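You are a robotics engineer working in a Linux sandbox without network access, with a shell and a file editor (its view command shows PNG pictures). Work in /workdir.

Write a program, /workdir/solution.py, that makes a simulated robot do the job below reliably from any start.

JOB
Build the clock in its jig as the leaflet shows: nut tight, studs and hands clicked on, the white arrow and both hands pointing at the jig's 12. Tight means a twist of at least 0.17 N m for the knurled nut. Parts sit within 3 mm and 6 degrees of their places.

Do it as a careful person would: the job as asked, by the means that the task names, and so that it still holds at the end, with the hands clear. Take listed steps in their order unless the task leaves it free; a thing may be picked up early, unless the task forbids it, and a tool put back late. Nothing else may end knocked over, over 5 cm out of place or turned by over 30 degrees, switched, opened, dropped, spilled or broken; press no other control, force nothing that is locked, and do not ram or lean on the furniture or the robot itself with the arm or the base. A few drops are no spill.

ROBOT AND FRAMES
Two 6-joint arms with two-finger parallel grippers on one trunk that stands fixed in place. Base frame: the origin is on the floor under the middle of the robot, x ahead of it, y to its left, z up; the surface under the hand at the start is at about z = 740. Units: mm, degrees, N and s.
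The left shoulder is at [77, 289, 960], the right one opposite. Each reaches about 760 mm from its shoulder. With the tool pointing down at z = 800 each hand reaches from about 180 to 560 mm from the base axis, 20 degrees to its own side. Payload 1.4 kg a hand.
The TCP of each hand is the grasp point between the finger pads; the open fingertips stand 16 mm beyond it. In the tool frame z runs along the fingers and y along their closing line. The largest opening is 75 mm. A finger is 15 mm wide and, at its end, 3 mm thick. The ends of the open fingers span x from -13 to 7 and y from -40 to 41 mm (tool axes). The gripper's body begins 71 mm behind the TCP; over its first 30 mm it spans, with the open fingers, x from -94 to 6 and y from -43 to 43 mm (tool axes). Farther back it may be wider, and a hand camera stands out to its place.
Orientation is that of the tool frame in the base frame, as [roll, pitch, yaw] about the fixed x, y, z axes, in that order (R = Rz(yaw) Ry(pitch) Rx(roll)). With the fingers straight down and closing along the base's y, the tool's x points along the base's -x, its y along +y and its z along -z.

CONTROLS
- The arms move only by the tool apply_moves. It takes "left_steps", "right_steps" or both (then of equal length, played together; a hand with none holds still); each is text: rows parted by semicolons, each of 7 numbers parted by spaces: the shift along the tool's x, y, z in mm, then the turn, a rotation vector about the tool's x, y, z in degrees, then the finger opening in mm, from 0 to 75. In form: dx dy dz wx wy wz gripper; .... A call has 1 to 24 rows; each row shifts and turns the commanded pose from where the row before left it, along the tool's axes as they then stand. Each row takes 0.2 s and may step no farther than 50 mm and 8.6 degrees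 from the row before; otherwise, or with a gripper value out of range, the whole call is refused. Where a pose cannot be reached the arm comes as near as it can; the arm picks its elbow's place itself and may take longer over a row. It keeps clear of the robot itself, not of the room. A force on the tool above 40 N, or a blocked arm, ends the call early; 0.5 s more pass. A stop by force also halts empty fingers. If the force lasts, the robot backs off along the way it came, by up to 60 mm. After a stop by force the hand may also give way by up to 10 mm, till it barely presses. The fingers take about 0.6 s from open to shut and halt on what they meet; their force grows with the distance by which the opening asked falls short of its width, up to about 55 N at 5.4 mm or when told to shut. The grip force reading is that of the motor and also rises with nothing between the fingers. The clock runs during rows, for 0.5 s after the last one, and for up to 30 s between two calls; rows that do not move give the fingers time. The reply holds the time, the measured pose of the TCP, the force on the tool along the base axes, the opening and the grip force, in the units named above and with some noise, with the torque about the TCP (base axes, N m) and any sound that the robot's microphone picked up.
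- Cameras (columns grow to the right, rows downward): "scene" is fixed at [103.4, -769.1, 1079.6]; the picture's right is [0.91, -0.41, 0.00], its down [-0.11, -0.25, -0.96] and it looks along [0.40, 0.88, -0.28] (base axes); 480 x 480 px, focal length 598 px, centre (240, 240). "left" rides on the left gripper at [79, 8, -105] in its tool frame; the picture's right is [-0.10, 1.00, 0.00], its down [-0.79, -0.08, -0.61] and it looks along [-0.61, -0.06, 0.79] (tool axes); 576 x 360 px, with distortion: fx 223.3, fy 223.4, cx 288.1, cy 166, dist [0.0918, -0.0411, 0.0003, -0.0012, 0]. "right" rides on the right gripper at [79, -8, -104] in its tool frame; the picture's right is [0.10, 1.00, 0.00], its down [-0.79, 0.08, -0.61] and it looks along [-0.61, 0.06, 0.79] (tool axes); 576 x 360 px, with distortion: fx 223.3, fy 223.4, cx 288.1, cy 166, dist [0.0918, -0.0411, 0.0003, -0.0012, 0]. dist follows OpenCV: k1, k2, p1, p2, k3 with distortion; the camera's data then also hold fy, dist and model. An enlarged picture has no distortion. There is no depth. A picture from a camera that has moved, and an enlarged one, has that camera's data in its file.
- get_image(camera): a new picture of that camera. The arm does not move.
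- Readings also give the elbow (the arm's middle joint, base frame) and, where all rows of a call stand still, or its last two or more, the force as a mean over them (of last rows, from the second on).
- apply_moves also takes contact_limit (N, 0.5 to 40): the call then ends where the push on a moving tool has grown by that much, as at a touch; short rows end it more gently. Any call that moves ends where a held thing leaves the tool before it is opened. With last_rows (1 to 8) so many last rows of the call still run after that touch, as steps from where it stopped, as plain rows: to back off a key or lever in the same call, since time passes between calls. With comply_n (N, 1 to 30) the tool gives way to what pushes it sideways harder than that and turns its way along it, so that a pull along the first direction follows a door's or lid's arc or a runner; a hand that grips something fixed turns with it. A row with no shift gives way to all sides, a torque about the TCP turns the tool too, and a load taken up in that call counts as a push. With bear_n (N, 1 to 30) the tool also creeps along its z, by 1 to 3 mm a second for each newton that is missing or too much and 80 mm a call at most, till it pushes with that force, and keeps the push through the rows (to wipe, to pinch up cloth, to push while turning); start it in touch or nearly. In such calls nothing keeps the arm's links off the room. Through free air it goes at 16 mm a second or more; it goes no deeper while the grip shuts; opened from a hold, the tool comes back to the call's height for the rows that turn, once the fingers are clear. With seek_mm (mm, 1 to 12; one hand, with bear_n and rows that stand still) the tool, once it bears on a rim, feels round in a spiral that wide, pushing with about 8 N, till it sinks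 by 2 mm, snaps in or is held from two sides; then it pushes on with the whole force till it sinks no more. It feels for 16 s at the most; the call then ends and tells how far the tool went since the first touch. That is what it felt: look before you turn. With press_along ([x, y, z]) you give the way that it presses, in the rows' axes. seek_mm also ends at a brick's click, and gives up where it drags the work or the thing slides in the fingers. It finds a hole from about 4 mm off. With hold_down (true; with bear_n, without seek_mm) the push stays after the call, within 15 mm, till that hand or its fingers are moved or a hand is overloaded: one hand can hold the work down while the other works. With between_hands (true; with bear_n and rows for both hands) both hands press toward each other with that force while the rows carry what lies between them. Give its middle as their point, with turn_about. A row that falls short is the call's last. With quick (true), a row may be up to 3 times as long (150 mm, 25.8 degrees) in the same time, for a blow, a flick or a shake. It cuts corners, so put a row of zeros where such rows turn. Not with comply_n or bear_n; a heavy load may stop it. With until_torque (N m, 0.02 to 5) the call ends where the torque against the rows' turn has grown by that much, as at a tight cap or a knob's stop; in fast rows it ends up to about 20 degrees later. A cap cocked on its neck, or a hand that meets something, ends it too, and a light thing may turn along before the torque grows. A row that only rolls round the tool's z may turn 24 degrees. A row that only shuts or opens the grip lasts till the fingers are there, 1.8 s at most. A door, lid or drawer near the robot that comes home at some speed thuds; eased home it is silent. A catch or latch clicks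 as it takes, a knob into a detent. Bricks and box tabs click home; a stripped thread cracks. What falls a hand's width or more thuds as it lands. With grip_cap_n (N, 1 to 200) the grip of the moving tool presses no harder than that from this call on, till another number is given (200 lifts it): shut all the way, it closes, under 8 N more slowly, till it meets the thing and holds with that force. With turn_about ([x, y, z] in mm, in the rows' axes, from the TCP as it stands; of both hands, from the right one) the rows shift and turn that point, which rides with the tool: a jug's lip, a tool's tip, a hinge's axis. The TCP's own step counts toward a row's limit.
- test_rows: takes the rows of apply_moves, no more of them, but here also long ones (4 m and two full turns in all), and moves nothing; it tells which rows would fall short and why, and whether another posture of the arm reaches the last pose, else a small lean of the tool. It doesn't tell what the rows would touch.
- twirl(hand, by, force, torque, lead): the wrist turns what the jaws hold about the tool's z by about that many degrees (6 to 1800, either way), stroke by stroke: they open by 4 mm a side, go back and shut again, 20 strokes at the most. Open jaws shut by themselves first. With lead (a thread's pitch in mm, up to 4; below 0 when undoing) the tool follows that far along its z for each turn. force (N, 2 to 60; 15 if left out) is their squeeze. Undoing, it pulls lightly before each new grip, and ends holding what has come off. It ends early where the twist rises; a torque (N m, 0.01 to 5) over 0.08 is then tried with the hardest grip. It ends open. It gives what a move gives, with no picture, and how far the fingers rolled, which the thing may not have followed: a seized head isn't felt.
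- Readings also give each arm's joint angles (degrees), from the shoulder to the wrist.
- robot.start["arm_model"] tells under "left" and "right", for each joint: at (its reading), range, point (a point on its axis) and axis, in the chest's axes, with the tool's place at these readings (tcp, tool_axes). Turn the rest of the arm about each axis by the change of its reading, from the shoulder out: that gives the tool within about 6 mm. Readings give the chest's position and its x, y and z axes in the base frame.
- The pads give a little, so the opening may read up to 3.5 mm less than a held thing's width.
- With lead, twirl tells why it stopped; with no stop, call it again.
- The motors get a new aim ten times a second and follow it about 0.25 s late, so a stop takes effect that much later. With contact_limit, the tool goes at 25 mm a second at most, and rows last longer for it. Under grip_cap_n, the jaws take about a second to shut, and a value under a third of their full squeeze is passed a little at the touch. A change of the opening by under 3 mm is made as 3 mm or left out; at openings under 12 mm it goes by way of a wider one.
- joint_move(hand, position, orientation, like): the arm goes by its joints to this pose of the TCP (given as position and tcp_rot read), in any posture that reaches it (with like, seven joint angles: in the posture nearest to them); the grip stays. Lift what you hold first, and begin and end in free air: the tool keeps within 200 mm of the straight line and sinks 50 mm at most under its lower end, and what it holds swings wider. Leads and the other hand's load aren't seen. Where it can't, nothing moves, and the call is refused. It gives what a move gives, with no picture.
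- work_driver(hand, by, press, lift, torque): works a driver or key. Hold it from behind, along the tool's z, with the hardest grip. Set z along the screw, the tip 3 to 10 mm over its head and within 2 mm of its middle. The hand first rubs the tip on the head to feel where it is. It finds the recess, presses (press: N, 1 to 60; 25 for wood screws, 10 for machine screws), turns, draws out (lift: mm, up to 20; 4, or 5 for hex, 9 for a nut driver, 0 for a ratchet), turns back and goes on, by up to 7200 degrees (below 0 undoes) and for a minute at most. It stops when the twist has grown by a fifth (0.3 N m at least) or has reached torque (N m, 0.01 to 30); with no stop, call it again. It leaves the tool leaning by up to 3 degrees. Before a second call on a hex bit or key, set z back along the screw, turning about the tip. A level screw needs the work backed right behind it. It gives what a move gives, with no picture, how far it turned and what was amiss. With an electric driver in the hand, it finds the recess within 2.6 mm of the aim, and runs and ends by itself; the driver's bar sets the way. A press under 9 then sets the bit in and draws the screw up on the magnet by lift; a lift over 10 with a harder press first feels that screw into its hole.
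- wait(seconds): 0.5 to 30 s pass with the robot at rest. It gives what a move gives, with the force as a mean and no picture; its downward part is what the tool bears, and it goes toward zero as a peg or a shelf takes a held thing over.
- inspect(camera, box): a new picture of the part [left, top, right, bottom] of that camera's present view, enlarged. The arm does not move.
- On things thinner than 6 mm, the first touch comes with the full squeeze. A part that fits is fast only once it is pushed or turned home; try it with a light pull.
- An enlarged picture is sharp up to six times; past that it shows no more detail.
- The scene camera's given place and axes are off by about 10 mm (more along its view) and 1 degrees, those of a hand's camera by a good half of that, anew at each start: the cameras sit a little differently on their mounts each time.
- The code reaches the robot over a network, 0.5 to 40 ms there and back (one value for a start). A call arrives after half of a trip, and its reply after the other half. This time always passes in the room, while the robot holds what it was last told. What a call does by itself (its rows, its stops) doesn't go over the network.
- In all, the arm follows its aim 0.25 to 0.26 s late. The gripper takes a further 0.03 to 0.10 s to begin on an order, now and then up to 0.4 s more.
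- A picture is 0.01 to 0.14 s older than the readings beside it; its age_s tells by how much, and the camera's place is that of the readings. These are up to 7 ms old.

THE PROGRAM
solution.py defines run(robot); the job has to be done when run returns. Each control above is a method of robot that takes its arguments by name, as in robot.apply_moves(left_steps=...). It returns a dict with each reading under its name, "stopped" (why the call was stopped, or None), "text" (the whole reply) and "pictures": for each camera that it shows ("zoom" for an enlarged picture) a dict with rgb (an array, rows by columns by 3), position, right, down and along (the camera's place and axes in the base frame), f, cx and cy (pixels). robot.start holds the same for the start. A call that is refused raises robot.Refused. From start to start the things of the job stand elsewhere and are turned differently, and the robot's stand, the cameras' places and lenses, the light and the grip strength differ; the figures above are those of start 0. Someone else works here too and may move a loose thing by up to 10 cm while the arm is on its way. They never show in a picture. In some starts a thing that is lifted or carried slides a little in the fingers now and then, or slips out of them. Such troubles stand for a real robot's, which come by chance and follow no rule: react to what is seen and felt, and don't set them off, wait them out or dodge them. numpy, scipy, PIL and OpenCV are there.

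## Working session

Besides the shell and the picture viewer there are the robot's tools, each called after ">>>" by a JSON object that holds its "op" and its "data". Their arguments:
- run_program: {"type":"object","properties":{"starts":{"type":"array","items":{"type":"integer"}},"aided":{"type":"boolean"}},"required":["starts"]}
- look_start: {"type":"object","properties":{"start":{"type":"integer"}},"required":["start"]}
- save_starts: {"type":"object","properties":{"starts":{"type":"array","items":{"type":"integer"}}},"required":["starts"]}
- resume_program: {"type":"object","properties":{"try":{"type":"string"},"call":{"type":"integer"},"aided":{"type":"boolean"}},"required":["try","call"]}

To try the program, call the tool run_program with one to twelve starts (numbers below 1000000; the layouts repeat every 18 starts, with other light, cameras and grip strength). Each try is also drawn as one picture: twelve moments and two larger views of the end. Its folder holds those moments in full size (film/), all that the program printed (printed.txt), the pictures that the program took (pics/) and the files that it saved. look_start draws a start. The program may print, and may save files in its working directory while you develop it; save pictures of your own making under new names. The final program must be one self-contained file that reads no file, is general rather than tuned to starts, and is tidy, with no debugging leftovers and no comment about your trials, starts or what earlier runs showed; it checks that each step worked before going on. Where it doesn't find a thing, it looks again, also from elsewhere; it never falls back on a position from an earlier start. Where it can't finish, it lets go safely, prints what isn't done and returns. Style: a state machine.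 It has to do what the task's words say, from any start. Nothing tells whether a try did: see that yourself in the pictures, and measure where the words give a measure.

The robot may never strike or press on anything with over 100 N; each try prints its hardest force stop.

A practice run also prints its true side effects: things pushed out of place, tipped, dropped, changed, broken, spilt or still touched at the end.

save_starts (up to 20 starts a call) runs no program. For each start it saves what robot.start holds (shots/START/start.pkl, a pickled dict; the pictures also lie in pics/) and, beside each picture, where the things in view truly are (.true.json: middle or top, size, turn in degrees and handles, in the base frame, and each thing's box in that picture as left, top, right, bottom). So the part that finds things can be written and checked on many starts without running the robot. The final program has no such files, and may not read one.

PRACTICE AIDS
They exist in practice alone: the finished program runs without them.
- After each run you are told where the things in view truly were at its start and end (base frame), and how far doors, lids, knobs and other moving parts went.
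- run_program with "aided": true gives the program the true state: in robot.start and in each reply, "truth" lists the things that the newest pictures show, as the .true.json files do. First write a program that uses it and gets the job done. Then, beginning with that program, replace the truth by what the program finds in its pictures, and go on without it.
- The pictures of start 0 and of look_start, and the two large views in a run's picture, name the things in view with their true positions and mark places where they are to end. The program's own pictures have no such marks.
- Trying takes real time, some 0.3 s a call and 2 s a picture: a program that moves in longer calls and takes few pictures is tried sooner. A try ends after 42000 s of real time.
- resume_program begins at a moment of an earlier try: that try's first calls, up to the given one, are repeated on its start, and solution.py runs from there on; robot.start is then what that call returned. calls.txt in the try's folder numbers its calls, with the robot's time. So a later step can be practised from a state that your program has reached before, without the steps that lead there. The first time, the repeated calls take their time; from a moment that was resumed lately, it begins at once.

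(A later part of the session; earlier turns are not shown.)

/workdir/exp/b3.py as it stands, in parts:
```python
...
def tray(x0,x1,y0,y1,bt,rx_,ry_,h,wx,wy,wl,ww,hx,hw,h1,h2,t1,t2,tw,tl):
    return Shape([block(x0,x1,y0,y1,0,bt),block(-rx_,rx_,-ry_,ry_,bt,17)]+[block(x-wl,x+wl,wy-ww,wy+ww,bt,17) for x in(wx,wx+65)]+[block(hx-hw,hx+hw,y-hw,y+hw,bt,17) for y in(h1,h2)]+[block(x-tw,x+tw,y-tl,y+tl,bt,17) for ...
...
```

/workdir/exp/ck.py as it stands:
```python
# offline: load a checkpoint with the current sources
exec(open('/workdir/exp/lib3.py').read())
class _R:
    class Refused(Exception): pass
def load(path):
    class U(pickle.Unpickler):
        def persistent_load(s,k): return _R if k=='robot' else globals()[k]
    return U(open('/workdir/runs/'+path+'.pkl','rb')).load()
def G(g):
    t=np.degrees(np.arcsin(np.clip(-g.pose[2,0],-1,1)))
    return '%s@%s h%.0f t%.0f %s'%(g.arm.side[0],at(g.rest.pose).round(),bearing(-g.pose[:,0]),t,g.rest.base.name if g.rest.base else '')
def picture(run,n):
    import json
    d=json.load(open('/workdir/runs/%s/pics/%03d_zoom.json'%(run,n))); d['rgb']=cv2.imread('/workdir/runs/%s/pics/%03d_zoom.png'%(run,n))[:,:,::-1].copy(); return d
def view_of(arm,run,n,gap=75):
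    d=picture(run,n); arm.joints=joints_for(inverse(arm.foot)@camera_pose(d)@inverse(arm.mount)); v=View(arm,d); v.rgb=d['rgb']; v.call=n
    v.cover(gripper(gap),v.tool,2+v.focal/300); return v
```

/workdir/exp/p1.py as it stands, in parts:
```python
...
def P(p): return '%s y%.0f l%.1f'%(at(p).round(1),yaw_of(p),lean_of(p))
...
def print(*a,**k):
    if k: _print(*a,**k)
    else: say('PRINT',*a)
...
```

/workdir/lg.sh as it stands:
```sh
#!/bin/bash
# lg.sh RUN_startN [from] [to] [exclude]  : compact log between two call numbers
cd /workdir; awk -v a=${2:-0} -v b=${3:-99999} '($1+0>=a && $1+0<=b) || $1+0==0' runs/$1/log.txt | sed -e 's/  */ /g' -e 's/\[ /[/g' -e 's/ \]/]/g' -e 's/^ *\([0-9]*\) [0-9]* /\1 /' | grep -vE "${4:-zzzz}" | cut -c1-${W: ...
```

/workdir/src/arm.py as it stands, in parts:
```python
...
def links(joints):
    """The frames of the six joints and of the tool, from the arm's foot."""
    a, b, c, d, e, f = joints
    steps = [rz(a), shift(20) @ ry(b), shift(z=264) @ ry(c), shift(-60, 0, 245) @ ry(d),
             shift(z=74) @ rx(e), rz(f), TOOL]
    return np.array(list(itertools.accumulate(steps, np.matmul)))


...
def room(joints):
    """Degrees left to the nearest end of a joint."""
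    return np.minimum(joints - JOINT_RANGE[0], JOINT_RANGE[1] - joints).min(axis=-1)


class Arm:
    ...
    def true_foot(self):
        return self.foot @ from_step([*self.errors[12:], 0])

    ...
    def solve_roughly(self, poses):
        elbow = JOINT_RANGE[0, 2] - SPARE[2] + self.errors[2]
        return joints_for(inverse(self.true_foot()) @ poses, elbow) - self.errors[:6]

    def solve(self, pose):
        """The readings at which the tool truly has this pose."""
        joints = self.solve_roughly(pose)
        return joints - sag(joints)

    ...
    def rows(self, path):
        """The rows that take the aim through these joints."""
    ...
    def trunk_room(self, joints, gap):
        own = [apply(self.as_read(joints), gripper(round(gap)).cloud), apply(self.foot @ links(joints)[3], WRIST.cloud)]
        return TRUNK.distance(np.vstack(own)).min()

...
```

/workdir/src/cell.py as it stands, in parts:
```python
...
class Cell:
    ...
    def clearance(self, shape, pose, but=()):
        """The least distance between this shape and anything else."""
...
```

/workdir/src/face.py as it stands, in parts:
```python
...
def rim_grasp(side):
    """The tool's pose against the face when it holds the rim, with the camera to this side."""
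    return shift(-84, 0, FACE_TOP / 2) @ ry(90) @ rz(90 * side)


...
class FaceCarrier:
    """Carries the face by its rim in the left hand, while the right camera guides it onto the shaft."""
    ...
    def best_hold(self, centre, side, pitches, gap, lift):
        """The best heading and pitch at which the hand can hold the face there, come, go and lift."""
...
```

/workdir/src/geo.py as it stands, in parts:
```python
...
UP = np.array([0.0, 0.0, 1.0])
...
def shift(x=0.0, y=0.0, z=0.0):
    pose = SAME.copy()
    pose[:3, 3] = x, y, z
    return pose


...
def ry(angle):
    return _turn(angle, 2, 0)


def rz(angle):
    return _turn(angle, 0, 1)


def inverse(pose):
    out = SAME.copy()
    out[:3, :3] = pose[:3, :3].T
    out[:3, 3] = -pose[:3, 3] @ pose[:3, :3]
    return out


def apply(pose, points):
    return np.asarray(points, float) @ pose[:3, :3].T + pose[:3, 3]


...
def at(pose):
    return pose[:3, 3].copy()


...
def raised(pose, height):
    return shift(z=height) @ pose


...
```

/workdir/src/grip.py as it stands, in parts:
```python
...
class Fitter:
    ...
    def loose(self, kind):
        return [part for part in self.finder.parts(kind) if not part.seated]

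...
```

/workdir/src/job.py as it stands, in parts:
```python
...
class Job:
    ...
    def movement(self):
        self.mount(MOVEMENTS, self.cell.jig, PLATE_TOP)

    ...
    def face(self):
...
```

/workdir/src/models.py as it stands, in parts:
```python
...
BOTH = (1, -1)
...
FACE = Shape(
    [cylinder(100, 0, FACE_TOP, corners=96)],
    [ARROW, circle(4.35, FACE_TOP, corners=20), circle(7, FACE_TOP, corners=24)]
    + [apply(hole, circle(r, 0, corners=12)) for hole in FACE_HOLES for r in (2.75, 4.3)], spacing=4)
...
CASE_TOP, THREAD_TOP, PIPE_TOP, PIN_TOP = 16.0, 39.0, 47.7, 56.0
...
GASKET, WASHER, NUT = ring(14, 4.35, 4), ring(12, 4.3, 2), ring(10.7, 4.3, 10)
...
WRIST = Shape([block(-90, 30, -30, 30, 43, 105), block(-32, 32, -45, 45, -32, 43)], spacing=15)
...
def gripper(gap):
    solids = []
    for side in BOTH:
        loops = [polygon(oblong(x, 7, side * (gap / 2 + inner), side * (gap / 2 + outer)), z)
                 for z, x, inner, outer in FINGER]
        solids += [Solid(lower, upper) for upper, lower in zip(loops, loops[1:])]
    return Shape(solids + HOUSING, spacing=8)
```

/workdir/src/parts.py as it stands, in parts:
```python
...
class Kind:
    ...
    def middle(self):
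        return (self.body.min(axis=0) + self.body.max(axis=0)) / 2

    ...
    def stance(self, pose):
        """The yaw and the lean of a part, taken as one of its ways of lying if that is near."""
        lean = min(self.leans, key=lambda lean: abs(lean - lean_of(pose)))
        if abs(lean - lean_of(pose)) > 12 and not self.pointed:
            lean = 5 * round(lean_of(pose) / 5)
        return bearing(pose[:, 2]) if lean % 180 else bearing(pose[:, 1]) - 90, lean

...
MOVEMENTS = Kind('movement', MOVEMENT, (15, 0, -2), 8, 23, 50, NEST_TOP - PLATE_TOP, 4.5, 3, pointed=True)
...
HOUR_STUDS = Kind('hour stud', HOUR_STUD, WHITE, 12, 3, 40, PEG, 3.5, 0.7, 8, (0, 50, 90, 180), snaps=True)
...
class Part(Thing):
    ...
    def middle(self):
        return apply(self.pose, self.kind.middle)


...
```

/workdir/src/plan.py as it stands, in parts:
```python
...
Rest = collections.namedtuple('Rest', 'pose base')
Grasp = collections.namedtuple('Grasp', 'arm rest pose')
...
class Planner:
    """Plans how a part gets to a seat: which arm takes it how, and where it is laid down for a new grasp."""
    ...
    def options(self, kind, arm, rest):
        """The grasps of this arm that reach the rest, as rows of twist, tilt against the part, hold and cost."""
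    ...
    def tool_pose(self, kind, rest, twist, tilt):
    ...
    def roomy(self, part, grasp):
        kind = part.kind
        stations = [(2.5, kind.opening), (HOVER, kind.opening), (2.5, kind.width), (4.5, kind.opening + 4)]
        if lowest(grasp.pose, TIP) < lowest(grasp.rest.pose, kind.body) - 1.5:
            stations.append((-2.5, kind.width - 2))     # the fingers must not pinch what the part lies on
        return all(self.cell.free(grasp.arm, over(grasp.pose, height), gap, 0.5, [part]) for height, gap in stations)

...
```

```bash
cd /workdir; ./lg.sh 062_start13 1150 1235 'reach' | cut -c1-190 | tail -22; ./lg.sh 062_start13 645 715 'opening' | cut -c1-150 | head -50
```

```text
1184 plan hour stud [181.5 -145.9 745.9] y105 l90 
1184 plan hour stud [181.5 -145.9 745.9] y105 l90 
1187 recognise hour stud True 0.70/0.52/1.00 [181. -145.8 745.4] y-75 l90.0
1187 plan hour stud [181. -145.8 745.4] y105 l90 
1187 plan hour stud [181. -145.8 745.4] y105 l90 
1190 recognise hour stud True 0.63/0.51/1.00 [181.3 -145.3 745.4] y-75 l90.0
1190 plan hour stud [181.3 -145.3 745.4] y105 l90 
1190 plan hour stud [181.3 -145.3 745.4] y105 l90 
1193 recognise hour stud True 0.70/0.58/1.00 [181.4 -145.7 746.3] y-74 l90.0
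1193 plan hour stud [181.4 -145.7 746.3] y105 l90 r@[181. -146. 746.] h-5 t-10 > r@[365. -75. 755.] h100 t-10 > r@[365. -75. 755.] h30 t45 > r@[225. -161. 757.] h40 t-35 
1193 LEG hour stud l90 r@[181. -146. 746.] h-5 t-10 > r@[365. -75. 755.] h100 t-10 
1194 opening 26 r [195.3 -108.4 906.9] F [0.13 0.2 -0.03] gap 27.1
1198 see look HOUR_STUD 0.00/0.00 [181.4 -145.7 746.3] yaw -74.4 lean 90.0
1205 see look HOUR_STUD 0.00/0.00 [181.4 -145.7 746.3] yaw -74.4 lean 90.0
1206 LOWER 13.2 r [193.8 -136.4 766.9] F [5. -1.7 18.4] gap 27.1
1207 opening 0 r [189.8 -140.3 764.6] F [3.85 -1.09 13.5] gap 0.0
1207 PRINT Trying again: the fingers missed the hour stud.
1209 >> apply_moves heard: thud
1209 opening 26 r [171.4 -145.2 758.8] F [-0.57 -2.67 5.78] gap 25.7
1210 plan hour stud [181.4 -145.7 746.3] y105 l90 r@[181. -146. 746.] h5 t-10 > r@[365. -75. 755.] h110 t-10 > r@[365. -75. 755.] h30 t45 > r@[225. -161. 757.] h40 t-35 t
1213 recognise hour stud False 0.04/0.06/1.00 [181.2 -145.8 746.2] y-75 l90.0
1216 recognise hour stud False 0.04/0.06/1.00 [181.4 -145.7 746.3] y-75 l90.0
0 == checkpoint STATE SURVEY real 0 cpu 1
647 == checkpoint install quarter stud real 1006 cpu 80
647 plan quarter stud [169.4 -234.4 745.1] y2 l0 r@[169. -234. 745.] h-8 t-25 > r@[342. 191. 788.] h-176 t-25 face
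652 recognise quarter stud True 0.80/0.69/1.00 [170.5 -234.4 745.1] y0 l0.0
652 plan quarter stud [170.5 -234.4 745.1] y0 l0 r@[170. -234. 745.] h-10 t-25 > r@[342. 191. 788.] h-176 t-25 face
652 LEG quarter stud l0 r@[170. -234. 745.] h-10 t-25 > r@[342. 191. 788.] h-176 t-25 face
656 reach r [0. -0. -0.4] F [-0.1 0.3 -0.5] gap 31.4
657 see look QUARTER_STUD 0.47/1.00 [170.9 -234.2 745.1] yaw 0.4 lean 0.0
657 PRINT Trying again: the quarter stud has moved.
660 plan quarter stud [170.5 -234.4 745.1] y0 l0 r@[170. -234. 745.] h-10 t-25 > r@[342. 191. 788.] h-176 t-25 face
663 recognise quarter stud True 0.81/0.72/1.00 [170.4 -234. 745.1] y-0 l0.1
663 plan quarter stud [170.4 -234. 745.1] y-0 l0 r@[170. -234. 745.] h20 t-25 > r@[342. 191. 788.] h-176 t-25 face
663 LEG quarter stud l0 r@[170. -234. 745.] h20 t-25 > r@[342. 191. 788.] h-176 t-25 face
667 reach r [-0.6 0.5 0.3] F [1.1 0.7 -1.2] gap 31.7
668 see look QUARTER_STUD 0.58/1.00 [171. -234. 745.1] yaw -0.4 lean 0.1
668 PRINT Trying again: the quarter stud has moved.
671 plan quarter stud [170.4 -234. 745.1] y-0 l0 r@[170. -234. 745.] h-10 t-25 > r@[342. 191. 788.] h-176 t-25 face
674 recognise quarter stud True 0.78/0.65/1.00 [170.6 -234.6 745.2] y-0 l0.1
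674 plan quarter stud [170.6 -234.6 745.2] y-0 l0 r@[171. -235. 745.] h20 t-25 > r@[342. 191. 788.] h-176 t-25 face
674 LEG quarter stud l0 r@[171. -235. 745.] h20 t-25 > r@[342. 191. 788.] h-176 t-25 face
678 reach r [-0.7 -0.2 0.1] F [-0.4 0.7 0.1] gap 31.0
679 see look QUARTER_STUD 0.60/1.00 [170.9 -234. 745.2] yaw -0.4 lean 0.0
679 PRINT Trying again: the quarter stud has moved.
682 plan quarter stud [170.6 -234.6 745.2] y-0 l0 r@[171. -235. 745.] h-20 t-30 > r@[342. 191. 788.] h-176 t-30 face
685 recognise quarter stud True 0.78/0.66/1.00 [170.7 -234.6 745.1] y-1 l0.1
685 plan quarter stud [170.7 -234.6 745.1] y-1 l0 r@[171. -235. 745.] h-21 t-30 > r@[342. 191. 788.] h-176 t-30 face
685 LEG quarter stud l0 r@[171. -235. 745.] h-21 t-30 > r@[342. 191. 788.] h-176 t-30 face
689 reach r [-1.1 -0.4 -0.2] F [-0.5 -0.2 0.7] gap 31.0
690 see look QUARTER_STUD 0.68/1.00 [170.9 -233.8 745.1] yaw -0.5 lean 0.1
691 reach r [-1.2 0. 0.1] F [-0.5 0.3 1.2] gap 31.0
692 see look QUARTER_STUD 0.00/0.00 [170.9 -233.8 745.1] yaw -0.5 lean 0.1
698 reach r [-0.6 -1.1 -2.5] F [-0.3 -1.5 -0.1] gap 14.5
699 see look QUARTER_STUD 0.85/0.53 [340.4 190.1 801.5] yaw -156.4 lean 2.1
699 held vs plan [-1.5 -0. -0.2] [-0.1 2.3 -0.1]
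700 see refit ? 0.92/0.52 [427.1 181.7 784.3] yaw -96.4 lean 0.5
701 reach r [-0.2 -0. -0.1] F [1.3 4.2 -1.5] gap 14.5
702 LOWER 4.7 r [-0.1 -0.9 3.] F [-2.1 -4.1 2.4] gap 14.5
703 see look QUARTER_STUD 0.78/0.51 [350.4 189.1 793.7] yaw -156.4 lean 0.5
703 held vs plan [-1.6 0. -0.] [-0.3 2.3 -0.1]
704 see refit ? 0.92/0.53 [426.7 181.6 783.2] yaw -96.3 lean 0.5
704 SEEN [-0.3 0.9 3.8] 
705 TOUCH [0.1 -0.2 -1.3]
706 reach r [-0.7 -0.1 -1.1] F [-0.6 0. -1.] gap 14.5
707 see look QUARTER_STUD 0.82/0.53 [340.3 191.3 802.8] yaw -156.2 lean 2.2
707 held vs plan [-1.5 0. -0.2] [-0.2 2.3 -0.]
708 see refit ? 0.92/0.53 [426.2 182.3 784.5] yaw -96.3 lean 0.5
709 reach r [-0.5 -0.3 0.2] F [1.1 1.8 -0.5] gap 14.5
710 LOWER 4.6 r [-0.4 -0.8 3.] F [-0.8 -3.8 2.1] gap 14.5
711 see look QUARTER_STUD 0.73/0.52 [341.5 190.7 792.1] yaw -156.3 lean 3.5
711 held vs plan [-2.7 0.1 0.5] [-0.4 -1.3 -0.1]
```

```bash
cd /workdir && sed -n 1,135p src/face.py
```

```text
# ---------------------------------------------------------------- the face

def rim_grasp(side):
    """The tool's pose against the face when it holds the rim, with the camera to this side."""
    return shift(-84, 0, FACE_TOP / 2) @ ry(90) @ rz(90 * side)


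def view_face(cell, arm):
    """Looks at the face from above till its arrow shows; returns its pose as seen."""
    face, shape = cell.face, cell.face.figure()
    for turn, tilt in ((0, -10), (45, 0), (-45, 0), (80, 10), (-80, 10)):
        cell.face_toward(arm, at(face.pose), 340, turn, tilt)
        view = cell.look(arm, FACE, face.pose, 50, face)
        match = locate(view, shape, [face.pose @ rz(wrap(yaw, 30)) for yaw in range(0, 30, 3)], 110, [10, 10, 5, 3, 3, 3])
        view = cell.look(arm, FACE, match.pose, -25, face)
        pose, contrast = view.facing(fit(view, shape, match.pose, [5, 5, 5, 3, 3, 3]).pose, ARROW, 30)
        match = best_of([fit(view, shape, match.pose if face.studs() else pose, [5, 5, 5, 3, 3, 3])])
        if match.score > 0.5 and (contrast > 8 or face.studs()):
            face.move(level(match.pose, face.pose[2, 3]))
            return match.pose
    raise Trouble('the arrow of the face is not to be seen')


class FaceCarrier:
    """Carries the face by its rim in the left hand, while the right camera guides it onto the shaft."""

    def __init__(self, cell, movement):
        self.cell, self.arm, self.movement, self.held = cell, cell.left, movement, None

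    def best_hold(self, centre, side, pitches, gap, lift):
        """The best heading and pitch at which the hand can hold the face there, come, go and lift."""
        cell, arm, found = self.cell, self.arm, []
        for heading, (rank, pitch) in itertools.product(range(-140, 141, 4), enumerate(pitches)):
            frame = shift(*centre) @ rz(heading)
            on_stand = centre[2] < TABLE + STAND_TOP + 10
            pose = frame @ (shift(-84) @ ry(pitch) @ shift(84) if on_stand else ry(pitch)) @ rim_grasp(side)
            poses = np.array([pose, pose @ shift(z=-48), raised(pose, lift), raised(pose @ shift(z=-48), 70)])
            space = room(arm.solve_roughly(poses)).min()
            if space > 2 and (on_stand or heading < 25):
                found.append((min(space, 16) - 1.5 * rank - abs(heading + 40) / 40, poses))
        for merit, poses in sorted(found, key=lambda entry: -entry[0]):
            if all(cell.free(arm, pose, gap, 3, [cell.face]) for pose in poses):
                return merit, poses[0]
        return -np.inf, None

    def plan(self):
        ways = []
        for side in BOTH:
            first, take = self.best_hold(at(self.cell.face.pose), side, (14, 11, 17, 8), 26, 130)
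            second, leave = self.best_hold(apply(self.movement.pose, THREAD_TOP * UP), side, (6, 8, 4, 10, 12), 14, 80)
            ways.append((first + second, side, take, leave))
        merit, side, take, leave = max(ways, key=lambda way: way[0])
        if merit == -np.inf:
            raise Trouble('no grasp brings the face to the jig')
        self.held = inverse(rim_grasp(side)) @ rz(yaw_of(self.cell.face.pose) - bearing(take[:, 2]))
        return take, leave

    def watch(self):
        """Sees with the right camera where the face truly hangs."""
        if not 4 < self.arm.gap < 8:
            raise Lost('the face is not between the fingers')
        guess = self.arm.pose() @ self.held
        view = self.cell.right.look(at(guess), 190)
        view.cover(gripper(6), self.arm.pose(), 4)
        match = locate(view, FACE, [guess @ rz(yaw) for yaw in (0, -4, 4, -8, 8, -12, 12)], 30, [5, 5, 5, 3, 3, 3])
        match = fit(view, FACE, match.pose, [5, 5, 5, 3, 3, 3], (14, 10, 7, 5, 3, 2, 2))
        if match.score < 0.42:
            raise Trouble('the right camera does not make out the face')
        self.held = inverse(self.arm.pose()) @ match.pose

    def take(self, pose):
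        cell, arm = self.cell, self.arm
        arm.opening = 26
        cell.take_to(arm, raised(pose @ shift(z=-48), 25))
        arm.reach(pose @ shift(z=-48), tries=1)
        before = cell.face.pose
        pose = cell.refit(arm, cell.face, 14) @ inverse(before) @ pose
        arm.reach(pose @ shift(z=-40), 3, 2, 2)
        arm.glide(pose, 6)
        arm.settle(pose, swings=5)
        arm.set_opening(0, grip_cap_n=200)
        if not 4 < arm.gap < 8:
            raise Lost('the fingers missed the face')
        arm.load = cell.face

    def carry(self, pose):
        arm = self.arm
        arm.glide(raised(arm.pose(), TABLE + 170 - arm.pose()[2, 3]), 8)
        goal = arm.solve(pose)
        arm.travel(list(np.linspace(arm.aim, goal, 3 + int(np.abs(goal - arm.aim).max() / 3))))

    def thread(self, pose, shaft):
        """Lowers the face over the shaft till it sits on the thread."""
        arm = self.arm

        def over(height):
            return shift(*apply(shaft, height * UP) - at(pose @ self.held)) @ pose

        def offset():
            self.watch()
            return apply(inverse(shaft), at(arm.pose() @ self.held))

        arm.reach(raised(pose, 45), tries=1)
        self.watch()
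        for _ in range(4):
            for _ in range(4):
                arm.reach(over(PIN_TOP + 8), 1, 3, 2)
                if np.hypot(*offset()[:2]) < 1.4:
                    break
            arm.settle(over(THREAD_TOP + 2))
            if offset()[2] < PIPE_TOP + 3:
                arm.settle(over(THREAD_TOP - 6), (0, 0, -1))
                if offset()[2] > THREAD_TOP - 2:
                    arm.stir(over(THREAD_TOP - 4), 1, 2)
                return
        raise Trouble('the face does not go onto the shaft')

    def let_go(self):
        arm = self.arm
        arm.relax()
        if arm.load:
            self.cell.face.pose, arm.load = level(arm.pose() @ self.held, TABLE + STAND_TOP), None
        arm.set_opening(14)
        arm.glide(arm.pose() @ shift(z=-48), 4)
        arm.glide(raised(arm.pose(), 80))

    def transfer(self):
        cell, right, movement = self.cell, self.cell.right, self.movement
        take, leave = self.plan()
        cell.face_toward(right, apply(movement.pose, 40 * UP), 400, 30, 20)
        place = inverse(cell.jig.pose) @ movement.pose
        guess = cell.refit(right, cell.jig) @ place
        view = cell.look(right, MOVEMENT, guess, 10, movement)
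```

```bash
cd /workdir && ls runs/062_start15/ck_*.pkl | tr '\n' ' ' | sed 's/runs.062_start15.//g'; cat > exp/v5.py <<'E'
exec(open('/workdir/exp/ck.py').read())
j=load(sys.argv[1]); c=j.cell; P_=Planner(c); print('tray',P(c.tray.pose))
for p in j.fitter.loose(HOUR_STUDS):
  print(P(p.pose),p.kind.stance(p.pose),apply(inverse(c.tray.pose),p.middle()).round(1))
  for arm in c.arms:
    r=Rest(p.pose,None); O=P_.options(p.kind,arm,r); rows=[]
    for tw,ti,h,cost in O:
        g=Grasp(arm,r,P_.tool_pose(p.kind,r,tw,ti)); q=arm.solve(raised(g.pose,2.5)); d=arm.trunk_room(q,26)
        if d>3: rows.append((min(d-7,c.clearance(gripper(26),raised(g.pose,2.5),[p])-.5),d,tw,q[0],q[5],cost,P_.roomy(p,g),G(g)))
    print(arm.side,len(O),len(rows))
    for r in sorted(rows)[-4:]: print('  ',np.round(r[:6],1),*r[6:])
E
python3 exp/v5.py 062_start15/ck_$(grep "install hour" runs/062_start15/log.txt | awk '$1<1269{n=$1}END{print n}')
```

```text
ck_0.pkl ck_1058.pkl ck_1132.pkl ck_1226.pkl ck_1291.pkl ck_1379.pkl ck_336.pkl ck_362.pkl ck_391.pkl ck_435.pkl ck_471.pkl ck_499.pkl ck_526.pkl ck_635.pkl ck_666.pkl ck_696.pkl ck_740.pkl ck_771.pkl ck_804.pkl ck_860.pkl ck_92.pkl ck_926.pkl ck_994.pkl tray [318.5  19.5 740. ] y-2 l0.0
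[237.6  31.6 746. ] y101 l90.0 (np.float64(-81.12638592887085), 90) [-80.3   4.7   6. ]
left 451 216
   [ -2.1  13.4 290.  -47.5 106.2   6.3] False l@[238.  32. 746.] h-151 t30 
   [ -1.9  10.8  90.  -45.1 -52.9   2.5] False l@[238.  32. 746.] h9 t-10 
   [ -1.9  18.8  90.  -43.4 -50.6   2.1] False l@[238.  32. 746.] h9 t-15 
   [ -1.8  11.   80.  -46.4 -44.2   3.5] False l@[238.  32. 746.] h-1 t-10 
right 436 200
   [-1.9 10.4 90.  52.9 41.8  2.5] False r@[238.  32. 746.] h9 t-10 
   [-1.9 18.2 90.  51.6 39.8  2.1] False r@[238.  32. 746.] h9 t-15 
   [-1.8 11.1 80.  51.7 50.6  3.5] False r@[238.  32. 746.] h-1 t-10 
   [  -1.8    6.3  240.    55.9 -106.     7.8] False r@[238.  32. 746.] h159 t25 
```

```bash
cd /workdir && grep STATE runs/062_start16/log.txt | head -5 | cut -c1-50; python3 - <<'E'
exec(open('/workdir/exp/ck.py').read())
for run in ('062_start16','057_start16'):
  n=[l.split()[0] for l in open('runs/%s/log.txt'%run) if 'STATE FACE' in l][0]
  j=load(run+'/ck_'+n); c=j.cell; F=FaceCarrier(c,j.seated[MOVEMENTS]); arm=c.left
  print(P(c.face.pose),P(F.movement.pose),arm.errors.round(1))
  for side in BOTH:
    print(side,F.best_hold(at(c.face.pose), side, (14, 11, 17, 8), 26, 130)[0],F.best_hold(apply(F.movement.pose, THREAD_TOP * UP), side, (6, 8, 4, 10, 12), 14, 80)[0])
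    for centre,pitches,gap,lift in ((at(c.face.pose),(14,11,17,8),26,130),(apply(F.movement.pose, THREAD_TOP * UP),(6,8,4,10,12),14,80)):
      rows=[]
      for heading,pitch in itertools.product(range(-140,141,4),pitches):
        frame = shift(*centre) @ rz(heading); on_stand=gap==26
        pose = frame @ (shift(-84) @ ry(pitch) @ shift(84) if on_stand else ry(pitch)) @ rim_grasp(side)
        poses = np.array([pose, pose @ shift(z=-48), raised(pose, lift), raised(pose @ shift(z=-48), 70)])
        space = room(arm.solve_roughly(poses)).min()
        if space>-3:
            J=[arm.solve(p) for p in poses]
            r=[space-2,min(arm.trunk_room(q,gap) for q in J)-7,min(q[0] for q in J)+72,min(c.clearance(gripper(gap),p,[c.face]) for p in poses)-3,min(c.clearance(WRIST, arm.true_foot() @ links(q + arm.errors[:6])[3]) for q in J)-12]
            rows.append((min(r),heading,pitch,*r))
      print('  ',np.round(sorted(rows)[-1],1))
E
```

```text
   0     0 == checkpoint STATE SURVEY real 0 cpu 1
  90   134 == checkpoint STATE PARTS real 85 cpu 1
 283   207 == checkpoint STATE MOVEMENT real 228 c
 333   300 == checkpoint STATE GASKET real 294 cpu
 387   391 == checkpoint STATE FACE real 368 cpu 6
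[459.  420.2 779. ] y6 l0.0 [477.5  72.6 762. ] y-89 l0.0 [-0.   0.3  0.   0.1 -2.   0.2 -4.1 -2.9 10.  -0.3  0.4 -0.   6.7 -1.   0.7 -0.4 -1. ]
1 9.45689093246978 3.812200281144365
   [ 0.1 68.  17.  13.2 83.8 45.4  0.1  1. ]
   [ 5.3 28.  12.   8.7 16.7  5.3 19.9 31. ]
-1 -inf 9.5
   [ -1.6 -16.   17.   13.2  -1.1 125.3  -1.6  17.6]
   [ 13.6 -60.   12.   14.2  74.5  73.3  22.4  13.6]
[459.  420.4 779. ] y6 l0.0 [479.6  73.7 762. ] y-90 l0.0 [-0.   0.3 -0.1  0.2 -2.  -0.1 -3.4 -2.8  9.8 -0.3  0.2  0.1  6.7 -0.5 -0.1 -0.4 -1. ]
1 -inf 3.845320172876535
   [-0.5 68.  17.  13.2 83.2 45.4 -0.5  1.1]
   [ 5.6 28.  12.   8.9 18.9  5.6 19.9 33.3]
-1 -inf 9.54824875142864
   [ -1.5 -12.   17.   14.4  -1.5 124.5   1.9  18.1]
   [ 13.5 -60.   12.   14.7  76.1  73.4  22.4  13.5]
```

```bash
cd /workdir && cat > exp/v6.py <<'E'
exec(open('/workdir/exp/ck.py').read())
BACK=float(sys.argv[1]); PIT=eval(sys.argv[2])
for s in range(18):
  run='%s_start%d'%('055' if s<9 else '057',s)
  n=[l.split()[0] for l in open('runs/%s/log.txt'%run) if 'STATE GASKET' in l][0]
  j=load(run+'/ck_'+n); c=j.cell; F=FaceCarrier(c,j.seated[MOVEMENTS]); arm=c.left
  print(s,at(c.face.pose)[:2].round(),at(c.jig.pose)[:2].round(),end=' ')
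  for side in BOTH:
    for centre,pitches,gap,lift in ((at(c.face.pose),PIT,26,130),(apply(F.movement.pose, THREAD_TOP * UP),(6,8,4,10,12),14,80)):
      rows=[(-99,0,0,0)]
      for heading,pitch in itertools.product(range(-140,141,4),pitches):
        frame = shift(*centre) @ rz(heading); on_stand=gap==26
        pose = frame @ (shift(-84) @ ry(pitch) @ shift(84) if on_stand else ry(pitch)) @ rim_grasp(side)
        poses = np.array([pose, pose @ shift(z=-BACK), raised(pose, lift), raised(pose @ shift(z=-BACK), 70)])
        space = room(arm.solve_roughly(poses)).min()
        if space>0 and (on_stand or heading<25):
            J=[arm.solve(p) for p in poses]
            r=[space-2,min(arm.trunk_room(q,gap) for q in J)-7,min(q[0] for q in J)+72,min(c.clearance(gripper(gap),p,[c.face]) for p in poses)-3,min(c.clearance(WRIST, arm.true_foot() @ links(q + arm.errors[:6])[3]) for q in J)-12]
            rows.append((min(r),heading,pitch,np.argmin(r)))
      b=sorted(rows)[-1]; print('| %.1f h%d p%d %s'%(*b[:3],'jt1gw'[b[3]]),end=' ')
  print()
E
python3 exp/v6.py 48 "(14,11,17,8)"; grep -h "FACE" runs/05[57]_start*/log.txt | grep PRINT | head
```

```text
0 [486. 481.] [501. 139.] | 2.1 h60 p17 g | 8.0 h20 p12 t | 4.4 h-8 p17 g | 12.4 h-56 p12 w 
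1 [382. 567.] [456. 239.] | 3.6 h68 p17 g | -7.8 h24 p12 t | 3.3 h0 p17 g | 9.5 h-40 p12 j 
2 [572. 442.] [615. 183.] | 1.6 h-12 p17 t | 20.9 h24 p12 j | 3.3 h-16 p17 g | 13.6 h-56 p12 g 
3 [447. 446.] [510. 124.] | 2.8 h60 p17 g | 12.8 h20 p12 j | 3.2 h-24 p17 g | 13.7 h-52 p12 j 
4 [410. 509.] [425. 200.] | -1.7 h60 p17 g | -32.0 h24 p12 t | 3.2 h-20 p17 g | 8.5 h-60 p12 w 
5 [531. 517.] [598. 191.] | 2.3 h76 p17 g | 19.9 h20 p12 g | 3.2 h-4 p17 g | 15.9 h-44 p12 g 
6 [435. 549.] [536. 142.] | 5.1 h92 p17 g | 14.2 h16 p12 t | 4.1 h8 p17 g | 18.5 h-52 p12 j 
7 [536. 530.] [551. 194.] | 1.5 h76 p17 w | 19.0 h24 p12 j | 3.9 h4 p17 g | 17.8 h-44 p12 g 
8 [428. 564.] [431. 256.] | -5.5 h60 p17 g | -26.8 h24 p12 t | 2.2 h-20 p17 g | 6.7 h-52 p12 w 
9 [522. 568.] [577. 246.] | 3.0 h68 p17 g | 19.6 h24 p12 j | 5.1 h0 p17 g | 15.4 h-40 p10 g 
10 [500. 536.] [565. 194.] | 0.2 h64 p17 g | 19.4 h24 p12 j | 4.4 h0 p17 g | 12.1 h-44 p12 g 
11 [355. 509.] [399. 146.] | 2.2 h76 p17 g | -38.1 h24 p12 t | 3.8 h-24 p17 g | 4.2 h-68 p12 j 
12 [426. 530.] [517. 172.] | 5.1 h84 p17 g | 14.6 h20 p12 j | 3.2 h-24 p17 g | 13.5 h-48 p12 w 
13 [361. 503.] [425. 183.] | -2.7 h72 p17 g | -30.9 h24 p12 t | 2.9 h-20 p17 g | 7.9 h-64 p12 j 
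14 [498. 621.] [512. 343.] | 1.9 h8 p17 j | -99.0 h0 p0 j | 5.1 h-4 p17 g | 10.6 h-28 p12 j 
15 [431. 567.] [452. 293.] | -8.1 h72 p17 g | -99.0 h0 p0 j | 5.1 h-8 p17 g | 4.6 h-36 p12 j 
16 [459. 420.] [478.  74.] | -0.5 h68 p17 g | 4.9 h24 p12 1 | -1.5 h-12 p17 t | 13.7 h-60 p12 w 
17 [515. 532.] [555. 194.] | 1.5 h88 p17 w | 18.3 h24 p12 j | 3.1 h4 p17 g | 16.8 h-44 p12 j 
 361   361 PRINT FACE: the left arm was stopped: stopped in row 5 (left hand): the held thing left the tool; the commanded pose is now the measured one.
```

```bash
cd /workdir && sed -e 's/^for s in range(18):/for s,dx,dy in [(16,x,y) for y in (-30,0,40) for x in (-110,-80,-40,0,40)]:/' -e 's/^  print(s,at(c.face.pose)/  for t in c.things: t.pose=shift(dx,dy)@t.pose\n  print(s,at(c.face.pose)/' exp/v6.py > exp/v7.py; python3 exp/v7.py 42 "(14,17,20,23)"; echo;  python3 exp/v7.py 42 "(26,30)" | cut -c1-120 | head -10
```

```text
16 [349. 390.] [368.  44.] | -8.7 h80 p23 w | -38.0 h4 p4 t | -5.9 h-48 p20 t | 8.5 h-72 p12 t 
16 [379. 390.] [398.  44.] | 0.8 h68 p23 g | -38.2 h12 p6 t | -0.2 h-52 p23 j | 9.2 h-72 p12 j 
16 [419. 390.] [438.  44.] | 0.8 h68 p23 g | -22.4 h24 p12 t | 0.8 h-52 p23 g | 12.6 h-68 p12 w 
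16 [459. 390.] [478.  44.] | 0.8 h68 p23 g | 4.1 h24 p12 1 | 2.7 h-12 p23 g | 14.1 h-64 p12 w 
16 [499. 390.] [518.  44.] | 2.4 h32 p23 g | 8.8 h24 p12 1 | 2.7 h-12 p23 g | 15.6 h-60 p12 w 
16 [349. 420.] [368.  74.] | -5.5 h80 p23 w | -37.7 h4 p4 t | -5.4 h-44 p23 g | 5.4 h-72 p12 j 
16 [379. 420.] [398.  74.] | 0.8 h68 p23 g | -38.0 h16 p6 t | -2.1 h-48 p23 g | 8.0 h-68 p12 j 
16 [419. 420.] [438.  74.] | 0.8 h68 p23 g | -22.8 h24 p12 t | -2.1 h-48 p23 g | 11.8 h-64 p12 w 
16 [459. 420.] [478.  74.] | 1.4 h76 p23 w | 5.7 h24 p12 1 | 6.5 h-8 p23 g | 13.7 h-60 p12 w 
16 [499. 420.] [518.  74.] | 3.6 h76 p23 g | 10.5 h16 p12 1 | 6.5 h-8 p23 g | 15.1 h-56 p12 j 
16 [349. 460.] [368. 114.] | -0.0 h76 p23 w | -38.7 h4 p4 t | -8.5 h-32 p23 g | 5.1 h-72 p12 j 
16 [379. 460.] [398. 114.] | 2.8 h80 p23 w | -38.5 h12 p4 t | -7.2 h-24 p23 t | 5.9 h-64 p12 j 
16 [419. 460.] [438. 114.] | 3.6 h76 p23 g | -23.0 h24 p12 t | -5.4 h-44 p23 g | 9.7 h-60 p12 j 
16 [459. 460.] [478. 114.] | 3.8 h84 p23 g | 8.1 h24 p12 1 | 6.5 h0 p23 g | 12.8 h-56 p12 w 
16 [499. 460.] [518. 114.] | 4.8 h76 p20 g | 13.0 h20 p12 j | 6.5 h-8 p23 g | 14.1 h-56 p12 w 

16 [349. 390.] [368.  44.] | 1.9 h80 p30 g | -38.0 h4 p4 t | 1.1 h-52 p26 j | 8.5 h-72 p12 t 
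16 [379. 390.] [398.  44.] | 2.8 h80 p26 g | -38.2 h12 p6 t | 2.5 h-52 p30 g | 9.2 h-72 p12 j 
16 [419. 390.] [438.  44.] | 2.4 h84 p30 g | -22.4 h24 p12 t | 2.5 h-52 p30 g | 12.6 h-68 p12 w 
16 [459. 390.] [478.  44.] | 3.3 h32 p30 g | 4.1 h24 p12 1 | 6.8 h-8 p30 g | 14.1 h-64 p12 w 
16 [499. 390.] [518.  44.] | 6.8 h28 p30 g | 8.8 h24 p12 1 | 7.8 h-4 p30 g | 15.6 h-60 p12 w 
16 [349. 420.] [368.  74.] | 3.3 h92 p30 g | -37.7 h4 p4 t | -0.5 h-48 p30 g | 5.4 h-72 p12 j 
16 [379. 420.] [398.  74.] | 3.1 h92 p30 j | -38.0 h16 p6 t | 0.6 h-52 p30 j | 8.0 h-68 p12 j 
16 [419. 420.] [438.  74.] | 2.9 h88 p30 g | -22.8 h24 p12 t | 2.5 h-52 p30 g | 11.8 h-64 p12 w 
16 [459. 420.] [478.  74.] | 3.2 h84 p26 g | 5.7 h24 p12 1 | 7.8 h-4 p30 g | 13.7 h-60 p12 w 
16 [499. 420.] [518.  74.] | 6.8 h28 p30 g | 10.5 h16 p12 1 | 8.4 h-4 p26 g | 15.1 h-56 p12 j 
```

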